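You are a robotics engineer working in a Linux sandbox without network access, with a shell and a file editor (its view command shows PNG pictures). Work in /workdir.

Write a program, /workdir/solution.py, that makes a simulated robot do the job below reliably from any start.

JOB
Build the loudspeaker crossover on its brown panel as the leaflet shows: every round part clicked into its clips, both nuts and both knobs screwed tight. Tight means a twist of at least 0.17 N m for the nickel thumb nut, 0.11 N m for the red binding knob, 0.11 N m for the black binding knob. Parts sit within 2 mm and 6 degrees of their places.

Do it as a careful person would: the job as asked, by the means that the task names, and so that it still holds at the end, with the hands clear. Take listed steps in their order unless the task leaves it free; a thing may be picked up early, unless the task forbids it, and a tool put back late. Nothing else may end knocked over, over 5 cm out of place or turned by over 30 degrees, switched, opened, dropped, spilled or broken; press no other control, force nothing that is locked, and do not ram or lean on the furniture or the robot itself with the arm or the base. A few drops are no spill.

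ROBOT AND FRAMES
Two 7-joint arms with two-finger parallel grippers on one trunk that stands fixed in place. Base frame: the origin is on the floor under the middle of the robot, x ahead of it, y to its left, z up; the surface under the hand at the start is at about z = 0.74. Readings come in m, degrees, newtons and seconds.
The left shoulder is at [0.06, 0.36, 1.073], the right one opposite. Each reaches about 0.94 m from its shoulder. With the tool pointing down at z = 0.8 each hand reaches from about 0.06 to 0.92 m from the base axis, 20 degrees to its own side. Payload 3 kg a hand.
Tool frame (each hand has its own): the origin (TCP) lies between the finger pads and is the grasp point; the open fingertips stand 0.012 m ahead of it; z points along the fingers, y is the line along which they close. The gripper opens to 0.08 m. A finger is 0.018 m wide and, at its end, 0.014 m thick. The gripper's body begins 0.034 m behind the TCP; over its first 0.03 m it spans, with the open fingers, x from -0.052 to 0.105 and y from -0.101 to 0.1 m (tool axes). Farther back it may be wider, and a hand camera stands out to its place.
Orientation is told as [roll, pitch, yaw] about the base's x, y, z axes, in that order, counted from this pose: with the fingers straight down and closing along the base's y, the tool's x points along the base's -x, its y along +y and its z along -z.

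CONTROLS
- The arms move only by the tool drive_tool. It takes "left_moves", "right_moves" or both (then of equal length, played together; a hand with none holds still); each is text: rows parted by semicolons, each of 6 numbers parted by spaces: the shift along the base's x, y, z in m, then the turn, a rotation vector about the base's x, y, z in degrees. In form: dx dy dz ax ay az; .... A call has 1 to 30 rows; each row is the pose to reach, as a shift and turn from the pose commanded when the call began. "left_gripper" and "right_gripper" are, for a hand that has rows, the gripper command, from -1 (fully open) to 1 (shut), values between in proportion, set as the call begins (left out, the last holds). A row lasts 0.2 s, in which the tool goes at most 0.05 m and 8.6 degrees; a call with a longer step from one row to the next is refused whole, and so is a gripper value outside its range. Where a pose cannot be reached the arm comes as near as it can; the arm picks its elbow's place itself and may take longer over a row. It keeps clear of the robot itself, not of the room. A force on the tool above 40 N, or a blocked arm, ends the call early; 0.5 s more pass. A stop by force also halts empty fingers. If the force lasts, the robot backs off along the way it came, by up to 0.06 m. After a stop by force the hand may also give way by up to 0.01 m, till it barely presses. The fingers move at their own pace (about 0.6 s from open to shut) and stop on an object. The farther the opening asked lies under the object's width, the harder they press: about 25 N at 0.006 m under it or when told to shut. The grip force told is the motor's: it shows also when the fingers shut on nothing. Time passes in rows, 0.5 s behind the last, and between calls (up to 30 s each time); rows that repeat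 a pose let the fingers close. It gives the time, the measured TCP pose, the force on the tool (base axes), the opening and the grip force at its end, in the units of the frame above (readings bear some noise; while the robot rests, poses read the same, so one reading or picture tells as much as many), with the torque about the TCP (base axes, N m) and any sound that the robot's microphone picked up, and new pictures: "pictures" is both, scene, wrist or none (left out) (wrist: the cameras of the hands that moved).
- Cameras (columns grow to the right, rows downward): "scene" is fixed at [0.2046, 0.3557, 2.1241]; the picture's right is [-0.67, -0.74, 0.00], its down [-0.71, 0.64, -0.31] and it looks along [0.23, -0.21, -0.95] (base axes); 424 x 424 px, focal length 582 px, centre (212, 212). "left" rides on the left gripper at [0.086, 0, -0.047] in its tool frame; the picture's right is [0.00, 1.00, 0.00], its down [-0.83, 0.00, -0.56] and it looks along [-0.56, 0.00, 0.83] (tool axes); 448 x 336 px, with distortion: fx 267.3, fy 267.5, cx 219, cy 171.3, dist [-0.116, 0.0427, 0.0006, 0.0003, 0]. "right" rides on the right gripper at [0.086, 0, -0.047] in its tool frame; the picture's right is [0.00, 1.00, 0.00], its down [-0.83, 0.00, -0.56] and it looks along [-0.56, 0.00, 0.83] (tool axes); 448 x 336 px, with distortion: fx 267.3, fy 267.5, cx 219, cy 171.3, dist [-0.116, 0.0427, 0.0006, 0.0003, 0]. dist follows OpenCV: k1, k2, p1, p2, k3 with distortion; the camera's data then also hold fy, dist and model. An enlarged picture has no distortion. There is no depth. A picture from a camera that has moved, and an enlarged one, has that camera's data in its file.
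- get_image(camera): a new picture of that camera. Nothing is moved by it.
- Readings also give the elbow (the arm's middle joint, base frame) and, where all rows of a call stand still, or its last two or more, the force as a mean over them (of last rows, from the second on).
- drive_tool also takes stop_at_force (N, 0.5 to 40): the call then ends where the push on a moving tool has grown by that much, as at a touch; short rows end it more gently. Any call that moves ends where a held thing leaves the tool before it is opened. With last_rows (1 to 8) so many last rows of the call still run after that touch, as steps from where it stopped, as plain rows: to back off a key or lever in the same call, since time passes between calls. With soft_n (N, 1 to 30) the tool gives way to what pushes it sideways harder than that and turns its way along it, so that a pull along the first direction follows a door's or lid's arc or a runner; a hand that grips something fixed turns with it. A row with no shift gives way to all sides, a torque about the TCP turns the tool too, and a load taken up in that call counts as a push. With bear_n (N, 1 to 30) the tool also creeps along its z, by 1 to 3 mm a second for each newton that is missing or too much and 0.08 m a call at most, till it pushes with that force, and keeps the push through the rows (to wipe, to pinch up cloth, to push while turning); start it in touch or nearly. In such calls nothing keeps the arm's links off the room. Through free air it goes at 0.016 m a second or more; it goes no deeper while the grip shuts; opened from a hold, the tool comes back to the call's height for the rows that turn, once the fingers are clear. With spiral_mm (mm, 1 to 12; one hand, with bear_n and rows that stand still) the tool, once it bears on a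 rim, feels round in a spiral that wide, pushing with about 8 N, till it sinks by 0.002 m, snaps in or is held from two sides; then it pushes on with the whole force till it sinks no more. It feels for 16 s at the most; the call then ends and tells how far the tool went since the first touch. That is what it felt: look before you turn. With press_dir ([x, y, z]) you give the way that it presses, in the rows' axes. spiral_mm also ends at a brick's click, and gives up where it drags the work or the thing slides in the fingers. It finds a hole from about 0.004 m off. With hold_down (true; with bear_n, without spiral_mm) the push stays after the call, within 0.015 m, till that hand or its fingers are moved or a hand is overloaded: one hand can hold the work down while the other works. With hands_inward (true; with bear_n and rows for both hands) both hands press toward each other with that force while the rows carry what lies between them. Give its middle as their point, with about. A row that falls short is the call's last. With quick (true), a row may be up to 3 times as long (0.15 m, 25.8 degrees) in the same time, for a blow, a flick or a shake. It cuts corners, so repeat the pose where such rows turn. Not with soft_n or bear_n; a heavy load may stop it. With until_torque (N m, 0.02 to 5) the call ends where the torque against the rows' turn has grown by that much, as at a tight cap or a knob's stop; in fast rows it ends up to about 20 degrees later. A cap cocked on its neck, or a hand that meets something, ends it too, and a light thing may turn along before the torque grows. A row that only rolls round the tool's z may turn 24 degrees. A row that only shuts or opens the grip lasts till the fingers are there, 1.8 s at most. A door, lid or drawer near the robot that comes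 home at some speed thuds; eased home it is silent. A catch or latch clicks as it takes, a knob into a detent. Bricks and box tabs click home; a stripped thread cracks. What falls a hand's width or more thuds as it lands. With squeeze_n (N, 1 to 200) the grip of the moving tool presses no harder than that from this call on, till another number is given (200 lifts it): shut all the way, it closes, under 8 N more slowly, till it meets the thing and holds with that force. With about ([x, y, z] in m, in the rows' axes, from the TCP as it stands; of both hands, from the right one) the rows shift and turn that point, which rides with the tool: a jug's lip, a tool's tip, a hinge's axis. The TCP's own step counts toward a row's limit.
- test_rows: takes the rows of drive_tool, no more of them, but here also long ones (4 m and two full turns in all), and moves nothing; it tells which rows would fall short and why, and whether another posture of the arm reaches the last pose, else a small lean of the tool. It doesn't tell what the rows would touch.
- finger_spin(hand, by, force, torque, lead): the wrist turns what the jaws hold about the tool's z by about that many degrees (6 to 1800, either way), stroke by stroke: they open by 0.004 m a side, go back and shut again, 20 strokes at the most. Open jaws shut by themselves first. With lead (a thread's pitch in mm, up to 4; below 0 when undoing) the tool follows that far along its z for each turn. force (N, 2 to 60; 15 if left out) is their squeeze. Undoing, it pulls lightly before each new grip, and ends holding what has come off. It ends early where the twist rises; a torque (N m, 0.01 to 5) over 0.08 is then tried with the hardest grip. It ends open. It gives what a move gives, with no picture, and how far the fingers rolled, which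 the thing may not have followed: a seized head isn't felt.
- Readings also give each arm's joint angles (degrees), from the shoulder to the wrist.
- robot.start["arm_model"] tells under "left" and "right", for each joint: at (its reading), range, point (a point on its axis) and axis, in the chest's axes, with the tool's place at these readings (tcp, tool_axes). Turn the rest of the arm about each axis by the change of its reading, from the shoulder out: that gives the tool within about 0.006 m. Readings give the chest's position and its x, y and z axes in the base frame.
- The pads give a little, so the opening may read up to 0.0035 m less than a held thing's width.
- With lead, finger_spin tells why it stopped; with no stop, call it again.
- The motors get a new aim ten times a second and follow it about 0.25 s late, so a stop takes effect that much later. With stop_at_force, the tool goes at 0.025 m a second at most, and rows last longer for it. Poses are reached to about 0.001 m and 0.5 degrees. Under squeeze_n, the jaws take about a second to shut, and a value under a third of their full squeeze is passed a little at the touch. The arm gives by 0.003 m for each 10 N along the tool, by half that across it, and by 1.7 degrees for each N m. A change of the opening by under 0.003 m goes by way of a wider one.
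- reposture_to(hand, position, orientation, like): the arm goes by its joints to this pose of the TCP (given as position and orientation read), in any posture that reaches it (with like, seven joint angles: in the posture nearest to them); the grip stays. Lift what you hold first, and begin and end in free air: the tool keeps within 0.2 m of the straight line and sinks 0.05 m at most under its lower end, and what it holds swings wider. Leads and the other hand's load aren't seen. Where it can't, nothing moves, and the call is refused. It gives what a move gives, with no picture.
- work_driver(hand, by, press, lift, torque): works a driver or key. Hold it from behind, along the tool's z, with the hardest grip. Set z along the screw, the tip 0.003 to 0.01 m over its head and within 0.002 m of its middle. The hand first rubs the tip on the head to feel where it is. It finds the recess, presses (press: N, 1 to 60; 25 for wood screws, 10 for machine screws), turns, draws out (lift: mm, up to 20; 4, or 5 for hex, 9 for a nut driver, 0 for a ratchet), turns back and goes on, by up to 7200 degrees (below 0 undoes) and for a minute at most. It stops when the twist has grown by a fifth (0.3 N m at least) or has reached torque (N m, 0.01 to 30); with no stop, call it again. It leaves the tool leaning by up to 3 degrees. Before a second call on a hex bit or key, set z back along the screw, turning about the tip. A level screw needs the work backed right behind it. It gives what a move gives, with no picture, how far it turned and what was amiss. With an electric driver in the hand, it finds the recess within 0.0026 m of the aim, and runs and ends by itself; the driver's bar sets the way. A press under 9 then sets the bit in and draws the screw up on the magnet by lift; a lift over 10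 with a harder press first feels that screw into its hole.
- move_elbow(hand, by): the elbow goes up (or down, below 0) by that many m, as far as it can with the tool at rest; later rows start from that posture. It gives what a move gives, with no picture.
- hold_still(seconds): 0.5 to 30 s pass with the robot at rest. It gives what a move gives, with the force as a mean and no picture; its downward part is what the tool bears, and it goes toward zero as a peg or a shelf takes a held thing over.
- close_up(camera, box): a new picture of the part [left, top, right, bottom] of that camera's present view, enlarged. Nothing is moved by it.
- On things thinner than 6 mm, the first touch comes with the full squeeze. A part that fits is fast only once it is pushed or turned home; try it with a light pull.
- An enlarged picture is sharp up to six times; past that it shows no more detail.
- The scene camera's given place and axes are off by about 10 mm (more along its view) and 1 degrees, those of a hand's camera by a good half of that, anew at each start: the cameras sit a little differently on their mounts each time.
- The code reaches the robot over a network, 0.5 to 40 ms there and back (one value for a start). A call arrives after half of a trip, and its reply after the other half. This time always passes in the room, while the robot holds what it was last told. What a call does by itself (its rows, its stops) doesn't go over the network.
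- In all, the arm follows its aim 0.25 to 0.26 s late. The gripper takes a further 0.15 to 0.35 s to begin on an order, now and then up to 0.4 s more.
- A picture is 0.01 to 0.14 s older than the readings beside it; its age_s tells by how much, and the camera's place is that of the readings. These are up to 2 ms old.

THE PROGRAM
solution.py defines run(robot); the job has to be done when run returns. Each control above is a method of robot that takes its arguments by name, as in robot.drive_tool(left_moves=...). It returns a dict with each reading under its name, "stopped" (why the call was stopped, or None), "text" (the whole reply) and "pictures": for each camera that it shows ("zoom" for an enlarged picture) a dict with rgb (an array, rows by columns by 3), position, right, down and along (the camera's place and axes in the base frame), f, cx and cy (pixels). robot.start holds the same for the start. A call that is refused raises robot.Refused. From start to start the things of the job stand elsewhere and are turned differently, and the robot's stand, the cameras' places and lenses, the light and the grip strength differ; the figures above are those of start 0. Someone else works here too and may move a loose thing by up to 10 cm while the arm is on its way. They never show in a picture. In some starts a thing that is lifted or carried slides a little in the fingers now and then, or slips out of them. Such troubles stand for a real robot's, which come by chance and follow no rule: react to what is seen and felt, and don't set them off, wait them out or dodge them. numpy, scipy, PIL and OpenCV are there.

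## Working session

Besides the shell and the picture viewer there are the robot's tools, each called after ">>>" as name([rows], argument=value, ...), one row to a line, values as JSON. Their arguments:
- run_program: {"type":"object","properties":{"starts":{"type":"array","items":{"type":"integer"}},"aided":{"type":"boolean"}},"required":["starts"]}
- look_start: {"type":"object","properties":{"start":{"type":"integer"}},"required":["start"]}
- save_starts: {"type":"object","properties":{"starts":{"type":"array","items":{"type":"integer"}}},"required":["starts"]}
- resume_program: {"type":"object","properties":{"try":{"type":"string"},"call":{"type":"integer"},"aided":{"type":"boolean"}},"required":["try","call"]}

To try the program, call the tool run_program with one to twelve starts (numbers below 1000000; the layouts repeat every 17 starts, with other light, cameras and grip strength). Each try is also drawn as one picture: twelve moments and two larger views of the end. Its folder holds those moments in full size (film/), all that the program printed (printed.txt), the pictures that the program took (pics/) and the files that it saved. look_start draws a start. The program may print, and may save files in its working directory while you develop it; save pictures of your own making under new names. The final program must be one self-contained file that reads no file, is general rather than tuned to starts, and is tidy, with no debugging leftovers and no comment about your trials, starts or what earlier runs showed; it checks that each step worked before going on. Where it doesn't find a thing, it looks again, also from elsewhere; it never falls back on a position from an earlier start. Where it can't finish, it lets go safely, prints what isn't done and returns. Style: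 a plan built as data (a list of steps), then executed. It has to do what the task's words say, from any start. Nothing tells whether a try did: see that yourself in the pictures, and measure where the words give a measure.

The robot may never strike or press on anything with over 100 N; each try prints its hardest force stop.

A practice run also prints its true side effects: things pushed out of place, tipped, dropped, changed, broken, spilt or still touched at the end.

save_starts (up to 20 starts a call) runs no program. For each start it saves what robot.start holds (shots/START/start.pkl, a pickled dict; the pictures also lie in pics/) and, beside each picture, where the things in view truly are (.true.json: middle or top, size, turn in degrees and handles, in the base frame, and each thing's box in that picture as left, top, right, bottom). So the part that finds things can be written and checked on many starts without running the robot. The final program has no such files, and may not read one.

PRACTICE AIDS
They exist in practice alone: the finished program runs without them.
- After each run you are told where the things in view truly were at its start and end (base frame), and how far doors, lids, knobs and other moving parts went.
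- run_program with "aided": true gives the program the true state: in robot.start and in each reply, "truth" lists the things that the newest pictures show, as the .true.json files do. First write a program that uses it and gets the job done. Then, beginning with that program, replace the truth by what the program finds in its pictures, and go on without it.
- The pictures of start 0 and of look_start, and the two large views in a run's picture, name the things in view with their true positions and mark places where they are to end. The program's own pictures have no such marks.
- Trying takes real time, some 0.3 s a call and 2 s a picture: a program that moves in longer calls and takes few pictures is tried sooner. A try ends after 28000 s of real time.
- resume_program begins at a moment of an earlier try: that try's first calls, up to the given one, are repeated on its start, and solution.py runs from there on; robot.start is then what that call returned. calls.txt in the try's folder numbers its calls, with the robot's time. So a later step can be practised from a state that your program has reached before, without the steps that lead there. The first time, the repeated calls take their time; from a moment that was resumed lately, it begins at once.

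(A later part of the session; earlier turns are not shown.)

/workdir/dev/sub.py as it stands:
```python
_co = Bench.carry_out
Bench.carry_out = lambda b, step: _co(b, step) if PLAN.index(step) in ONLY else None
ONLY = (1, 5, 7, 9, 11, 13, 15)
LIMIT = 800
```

```bash
cd /workdir && grep -v "^left\|^right\|^chest\|^truth" runs/022_start13/log.txt | cut -c1-250 | head -150
```

```text
3/4 spot 0.73 [0.6185 0.0955 0.754  0.0349]
45/24 calibrated left [609.8  89.6 754.   -0.7  -2.9  -3.2  12.5  10.3  -3.9   2.6] 2190 0.91 [-1.   0.2  0.2] [ 85.8   0.1 -47.7]
130/65 calibrated right [610.1  89.6 754.    0.6  -1.9  -0.7   1.5   1.4  -1.8  -5.1] 2455 0.93 [ 1.2  0.5 -0.1] [ 85.6   0.1 -47.6]
171/81 tray 7123 [0.036 0.232] 0
171/81 found 17 of 17 []
171/81 STEP white speaker fuse (-64, -86)
171/81 STEP green power resistor (-27, -86)
171/81 grasp left cost 3.2 [0.7249 0.4554 0.7544] [-0.  0.  0.] 31.0 held [0. 0. 8.]
177/118 look green power resistor 0.77 moved [ 0.4  0.3 -0.1] [-0.86 -0.51 -0.  ] TRUE err [ 0.3 -0.4 -0.7] tilt 0
182/125 down False [-0.2 -0.2  0.2] [ 0.2  0.1 -0.1]
185/127 hold 0.73 [ 0.4 -0.1  7.2] skew -1.2 was [0.2 0.  7.6] w 0.013 TRUE err [-0.2 -0.3 -0.7] tilt 2
192/132 track 121 [-0.5  0.1  0.  -1.1] 
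193/132 hold 0.69 [ 0.5 -0.1  7.1] skew -1.2 was [ 0.4 -0.1  7.2] w 0.013 TRUE err [-0.1 -0.5 -0.4] tilt 3
195/134 hold 0.67 [ 0.2 -0.6  7.4] skew -1.3 was [ 0.5 -0.1  7.1] w 0.013 TRUE err [-0.5 -0.4 -0.2] tilt 2
203/144    drive_tool ['heard: snap'] snap
208/150 clip [-0.1 -0.6 -1.3] [-1.52  0.91 28.4 ] ['snap']
215/158 look green power resistor 0.76 moved [ 0.4 -0.8 -0.5] [0. 1. 0.] TRUE err [-0.1  0.  -0.5] tilt 1
219/158 track 81 [ 0.3  0.   0.  -0. ] 
219/158 inspect [ 0.1 -0.8 -0.5] 0.2 ['snap']
219/158 STEP green power resistor (10, -86)
219/158 STEP blue film capacitor (-58, 0)
219/158 STEP red tweeter capacitor (-10, 0)
219/158 STEP iron-cored coil (-62, 86)
219/158 grasp left cost 14.0 [0.5444 0.3702 0.7666] [ 0.  0. -0.] -94.0 held [0. 0. 3.]
224/162 look iron-cored coil 0.8 moved [0.2 0.2 0.3] [ 1.   -0.06  0.01] TRUE err [-0.5 -0.6 -0.2] tilt 0
230/170 down False [0.6 0.  0. ] [ 0.9  0.1 -0.2]
233/173 hold 0.72 [-0.2 -0.4  2.3] skew 0.0 was [-0.6 -0.   2.9] w 0.0579 TRUE err [-0.8  0.   0.6] tilt 0
233/173 rest 1.6 [0.4498 0.1803 0.7545] [ 0. -0.  0.] -0.0
237/177 hold 0.67 [-0.6 -0.3  3.4] skew 0.0 was [-0.2 -0.4  2.3] w 0.0579 TRUE err [ 0.4 -0.1 -0.4] tilt 0
239/181    stop: stopped in row 7 (left hand): the force on the tool changed by as much as was asked; the commanded pose now lies on the row's line, as far along as th
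241/184 grasp left cost 1.6 [0.4477 0.1805 0.7545] [ 0. -0.  0.] -90.0 held [0. 0. 3.]
246/188 look iron-cored coil 0.78 moved [ 0.8 -0.1 -0. ] [ 0.01  1.   -0.  ] TRUE err [-0.5 -0.6 -0.5] tilt 0
252/195 down False [0.2 0.2 0.4] [-0.2  0.3 -0.3]
255/198 hold 0.72 [ 0.5 -0.4  2.3] skew -0.7 was [-0.2 -0.   2.6] w 0.0233 TRUE err [-0.2  0.4  0.4] tilt 0
260/199 track 76 [-0.2  0.   0.   0.6] 
261/199 hold 0.79 [ 0.5 -0.4  2.6] skew -0.3 was [ 0.5 -0.4  2.3] w 0.0233 TRUE err [-0.4  0.4  0.6] tilt 0
263/200 hold 0.78 [ 0.2 -1.   2.6] skew -0.8 was [ 0.5 -0.4  2.6] w 0.0233 TRUE err [-1.2 -0.2 -0.3] tilt 0
276/215    drive_tool ['heard: snap'] snap
280/220 clip [-0.7 -0.  -0.6] [-1.44  1.29 26.72] ['snap']
287/227 look iron-cored coil 0.76 moved [-0.   0.   0.4] [0. 1. 0.] TRUE err [-0.3 -0.1  0.4] tilt 0
291/227 track 44 [-0.2  0.4  0.  -0. ] 
291/227 inspect [ 0.1 -0.4  0.4] 0.2 ['snap']
291/227 STEP yellow film capacitor (-15, 86)
291/227 STEP black post collar (56, -106)
291/227 grasp right cost 8.4 [ 0.735  -0.1069  0.7667] [-2. -1.  0.] -23.0 held [-0.   0.  10.8]
296/234 look black post collar 0.84 moved [ 0.6 -0.3 -0.8] [-0.02  0.03  1.  ] TRUE err [ 0.9 -0.5 -1. ] tilt 0
300/238 down False [ 0.7  2.2 -0.1] [ 0.5  0.4 -0.1]
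303/241 hold 0.82 [-2.  -0.2 11. ] skew 3.0 was [-0.6 -0.  11.2] w 0.0187 TRUE err [ 2.1 -0.4 -0.7] tilt 1
309/242 track 139 [ 0.7 -0.8  0.  -0.4] 
310/242 hold 0.83 [-1.4 -0.4 10.3] skew 2.8 was [-2.  -0.2 11. ] w 0.0187 TRUE err [ 1.5 -0.1 -0.6] tilt 3
313/245 hold 0.8 [-1.  -0.4 11. ] skew 2.6 was [-1.4 -0.4 10.3] w 0.0187 TRUE err [ 1.   0.2 -1. ] tilt 3
330/265 slip [ 0.7  0.1 -0.8] [-0.72 -1.64  6.4 ]
337/270 look black post collar 0.69 moved [-0.2  0.7 -0.9] [-0.04 -0.07  1.  ] TRUE err [-0.   0.2 -0.9] tilt 0
341/270 track 124 [0.2 0.1 0.  0.9] 
341/270 inspect [-0.5  0.6 -0.9] 4.9 []
341/270 STEP red post collar (56, -60)
341/270 STEP black binding knob (56, -106)
341/270 grasp right cost 2.0 [0.4929 0.0134 0.756 ] [-0.  0.  0.] 13.0 held [0. 0. 7.]
345/274 look black binding knob 0.79 moved [ 0.6  0.2 -0.1] [0.01 0.01 1.  ] 
351/282 down False [-0.3 -0.1 -0.1] [-0.4  0.3  0.9]
354/284 hold 0.76 [ 1.5 -0.2  5.7] skew -0.6 was [0.2 0.  7. ] w 0.0164 
360/286 track 128 [-0.4 -0.   0.   0.4] 
362/290 hold 0.72 [1.3 0.4 6. ] skew -0.6 was [ 1.5 -0.2  5.7] w 0.0164 
364/291 hold 0.73 [1.4 0.5 5.5] skew -0.5 was [1.3 0.4 6. ] w 0.0164 
376/304 start [-0.5 -0.5  7.1] [-2.77 -1.48  7.86] 
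378/307 first stroke -245 False [ 0.8 -0.9  6.5] [ 3.7 -3.4  6.5] 
390/325 stroke -280 False [-0.8  3.1 -0.3] [-0.7  5.7  0.2] 0.0172 
398/336 stroke -280 False [ 1.3 -3.2 -0.4] [-0.2 -5.5  0.5] 0.017 
406/347 stroke -281 False [ 0.6  0.7 -1.1] [ 0.6  0.9 -0.4] 0.0172 
411/356 stroke -281 False [ 1.  -0.4 -1.7] [-3.6 -1.2  2. ] 0.0171 
417/366 stroke -281 False [ 0.  -0.3 -0.7] [-2.  -3.8  1.5] 0.017 
422/375 stroke -282 False [-0.4 -0.5 -1.3] [-1.1 -2.3 -0.9] 0.0169 
427/384 stroke -165 True [-0.2 -0.1 -1.4] [2.4 2.5 0.8] 0.0167 
428/384 seated  29.5
436/394 tighten -22.4 True -0.03 
438/395 test -0.4 True -0.09 
440/396 test -0.5 True -0.05 
442/397 test -0.4 True -0.1 
444/398 test -0.3 True 0.02 
446/399 nudge -2.5 0.16 
448/400 nudge -2.8 0.22 
450/401 nudge -3.3 0.19 
452/402 nudge -2.8 0.1 
453/403 time_s: 403.0
455/416 spin ['time_s: 415.5', 'fingers rolled: 16.0', 'strokes: 2', 'stopped: the twist at the wrist rose to the torque asked for'] 
458/419 elbow [0.3244, -0.2551, 1.2347] [16.9, 46.4, 14.9, 90.4, -15.0, 45.0, -156.5] None
464/424 look black binding knob 0.75 moved [ 0.4 -0.8 -0.2] [0.03 0.01 1.  ] 
468/424 track 130 [ 0.6 -0.4  0.  -2.4] 
468/424 inspect [-0.  -0.2 -0.2] 1.6 []
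468/424 STEP red binding knob (56, -60)
468/424 STEP large air coil (46, 88)
468/424 grasp right cost 14.1 [ 0.7634 -0.0413  0.7582] [ 5. -9.  0.] 35.0 held [0.  0.  5.5]
472/430 look large air coil 0.84 moved [-0.2 -0.   0.6] [ 0.03  0.01 -1.  ] TRUE err [0.  0.1 0.3] tilt 0
479/438 down False [ 0.2 -0.7 -0.5] [ 0.  -0.6  0. ]
482/441 hold 0.77 [-0.6 -0.5  5.7] skew -8.5 was [-0.7  0.   6. ] w 0.056 TRUE err [ 0.  -0.6  0.9] tilt 0
488/445 track 147 [ 0.6 -0.6  0.  -0.1] 
489/445 hold 0.8 [-0.7  0.4  5.8] skew -8.2 was [-0.6 -0.5  5.7] w 0.056 TRUE err [-0.1 -0.7  0.5] tilt 1
491/446 hold 0.79 [-1.2 -0.4  6.1] skew -8.2 was [-0.7  0.4  5.8] w 0.056 TRUE err [ 0.  -1.  -0.2] tilt 1
520/481 slip [-0.2  0.8  1.1] [ 1.09 -0.38  3.35]
527/488 look large air coil 0.85 moved [-0.2  0.4 -0.2] [-0.03 -0.02  1.  ] TRUE err [ 0.3 -0.1 -0.2] tilt 0
531/488 track 141 [-0.1  0.4  0.  -0.6] 
531/488 inspect [-0.2  0.  -0.2] 2.1 []
531/488 STEP small air coil (50, 8)
531/488 STEP clamp disc (46, 88)
531/488 grasp left cost 4.7 [ 0.6567 -0.1133  0.7707] [-0. -2.  0.] -119.0 held [-0.  -0.   8.5]
536/496 look clamp disc 0.94 moved [-0.1  0.3  0.4] [ 0.02 -0.02 -1.  ] TRUE err [-0.1 -0.   0.5] tilt 0
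543/503 down False [-0.3 -0.7  0.5] [ 0.8 -0.4  0. ]
546/506 hold 0.72 [-0.1 -0.3  7.4] skew -0.5 was [0.2 0.  8. ] w 0.0313 TRUE err [-0.3  0.2  0.8] tilt 1
552/510 track 138 [-0.8  0.4  0.  -1.7] 
553/510 hold 0.69 [ 0.6 -0.1  8.1] skew -0.8 was [-0.1 -0.3  7.4] w 0.0304 TRUE err [-0.8 -0.6  0.1] tilt 1
555/512 hold 0.65 [ 0.7 -0.2  8.1] skew -0.8 was [ 0.6 -0.1  8.1] w 0.0304 TRUE err [-0.3 -0.3  0.5] tilt 1
566/526 slip [-0.5  0.1  1.6] [-1.53  1.9   7.02]
573/532 look clamp disc 0.83 moved [ 0.2 -0.1 -0.5] [-0.02 -0.01  1.  ] TRUE err [0.  0.1 0. ] tilt 0
577/532 track 138 [0.  0.  0.  0.9] 
577/532 inspect [ 0.2 -0.2 -0.5] 1.4 ['snap']
577/532 STEP clamp disc (50, 8)
577/532 STEP nickel thumb nut (46, 88)
577/532 grasp left cost 4.6 [ 0.5542 -0.2184  0.7697] [ 1. -2.  0.] -144.0 held [ 0.  0. 10.]
581/537 look nickel thumb nut 0.91 moved [-0.8  0.1 -0.1] [-0.03  0.    1.  ] TRUE err [-0.2 -0.1  0.6] tilt 0
587/544 down False [ 0.1 -0.6 -0.1] [0.2 0.8 0.7]
590/546 hold 0.8 [-0.1 -0.5  9.5] skew -1.2 was [-0.1  0.   9.9] w 0.023 TRUE err [0.1 0.6 0.2] tilt 0
596/551 track 164 [-0.1 -0.3  0.  -0.7] 
598/553 hold 0.8 [ 0.2 -0.1 10. ] skew -1.8 was [-0.1 -0.5  9.5] w 0.023 TRUE err [-0.   0.2 -0.1] tilt 1
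600/554 hold 0.76 [-0.3 -0.2 10. ] skew -1.5 was [ 0.2 -0.1 10. ] w 0.023 TRUE err [ 0.6  0.  -0.3] tilt 2
612/565 start [-0.5  1.   5.5] [-2.64  0.57  6.52] TRUE [0.656, 0.178, 0.798] yaw 69.0 tilt 0
614/569 first stroke -278 False [0.4 0.7 4.9] [ 0.5 -1.   5.1] TRUE [0.656, 0.178, 0.798] yaw 142.0 tilt 0
625/584 stroke -278 False [-0.4  0.7 -0.4] [-0.1  2.2  0.6] 0.0233 TRUE [0.656, 0.178, 0.797] yaw -147.0 tilt 0
633/595 stroke -281 False [-1.3  0.9 -1.3] [-4.   3.   0.2] 0.0228 TRUE [0.655, 0.178, 0.796] yaw -78.0 tilt 0
642/607 stroke -281 False [-1.   0.8 -0.5] [0.2 2.6 1.3] 0.0227 TRUE [0.656, 0.178, 0.795] yaw -12.0 tilt 0
648/617 stroke -280 False [ 0.1  0.6 -0.8] [-2.8  5.7  1.5] 0.0234 TRUE [0.657, 0.178, 0.794] yaw 58.0 tilt 0
656/629 stroke -280 False [ 0.   0.6 -0.8] [-0.4 -0.7 -0.2] 0.0229 TRUE [0.657, 0.178, 0.794] yaw 131.0 tilt 0
662/638 stroke -282 False [-0.1  0.4  0.1] [ 1.   1.2 -0.4] 0.023 TRUE [0.657, 0.178, 0.793] yaw -160.0 tilt 0
667/646 stroke -128 True [ 0.   0.3 -0.7] [ 0.   0.3 -0.8] 0.0228 TRUE [0.657, 0.178, 0.792] yaw 73.0 tilt 0
668/646 seated TRUE [0.657, 0.178, 0.792] yaw 73.0 tilt 0 29.1
675/656 tighten -37.5 False 0.04 TRUE [0.657, 0.177, 0.792] yaw 48.0 tilt 0
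677/659 test -10.0 True -0.01 TRUE [0.657, 0.177, 0.792] yaw 48.0 tilt 0
679/660 test -0.7 True -0.11 TRUE [0.657, 0.177, 0.792] yaw 47.0 tilt 0
681/660 test -0.5 True -0.08 TRUE [0.657, 0.177, 0.792] yaw 46.0 tilt 0
683/661 test -0.5 True -0.08 TRUE [0.657, 0.177, 0.792] yaw 46.0 tilt 0
685/662 nudge -2.5 0.26 TRUE [0.657, 0.177, 0.792] yaw 45.0 tilt 0
687/663 nudge -3.0 0.32 TRUE [0.657, 0.177, 0.792] yaw 43.0 tilt 0
689/664 nudge -2.7 0.25 TRUE [0.657, 0.177, 0.792] yaw 43.0 tilt 0
691/665 nudge -3.1 0.17 TRUE [0.657, 0.177, 0.792] yaw 43.0 tilt 0
692/666 time_s: 666.4
694/680 spin ['time_s: 679.5', 'fingers rolled: 22.0', 'strokes: 2', 'stopped: the twist at the wrist rose to the torque asked for'] TRUE [0.657, 0.177, 0.792] yaw 42.0 tilt 0
697/683 elbow [0.3021, 0.3396, 1.2914] [-2.4, 33.9, 20.3, 109.8, -17.6, 39.5, -5.3] None
701/686 look nickel thumb nut 0.83 moved [-0.2  0.8  0.3] [ 0.   -0.03  1.  ] TRUE err [-0.5  0.7  0.8] tilt 0
705/686 track 141 [-0.1  0.5  0.   1.2] 
705/686 inspect [-0.1  0.3  0.3] 1.4 ['snap']
705/686 STEP nickel thumb nut (50, 8)
```

```bash
cd /workdir && ls && wc -l src/*.py dev/spy.py dev/sub.py && ls runs | tail -20
```

```text
__pycache__
dev
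pics
runs
shots
solution.py
src
start0
v
   301 src/a_head.py
   259 src/b_arm.py
   264 src/c_parts.py
    49 src/c_plan.py
   327 src/d_table.py
   156 src/e_room.py
   504 src/f_bench.py
    75 dev/spy.py
     4 dev/sub.py
  1939 total
017_start28
017_start29
017_start30
017_start31
017_start32
017_start33
018_start13
019_start3
020_start3
021_start0
021_start12
021_start13
021_start16
021_start2
021_start9
022_start13
022_start16
022_start3
022_start7
022_start9
```

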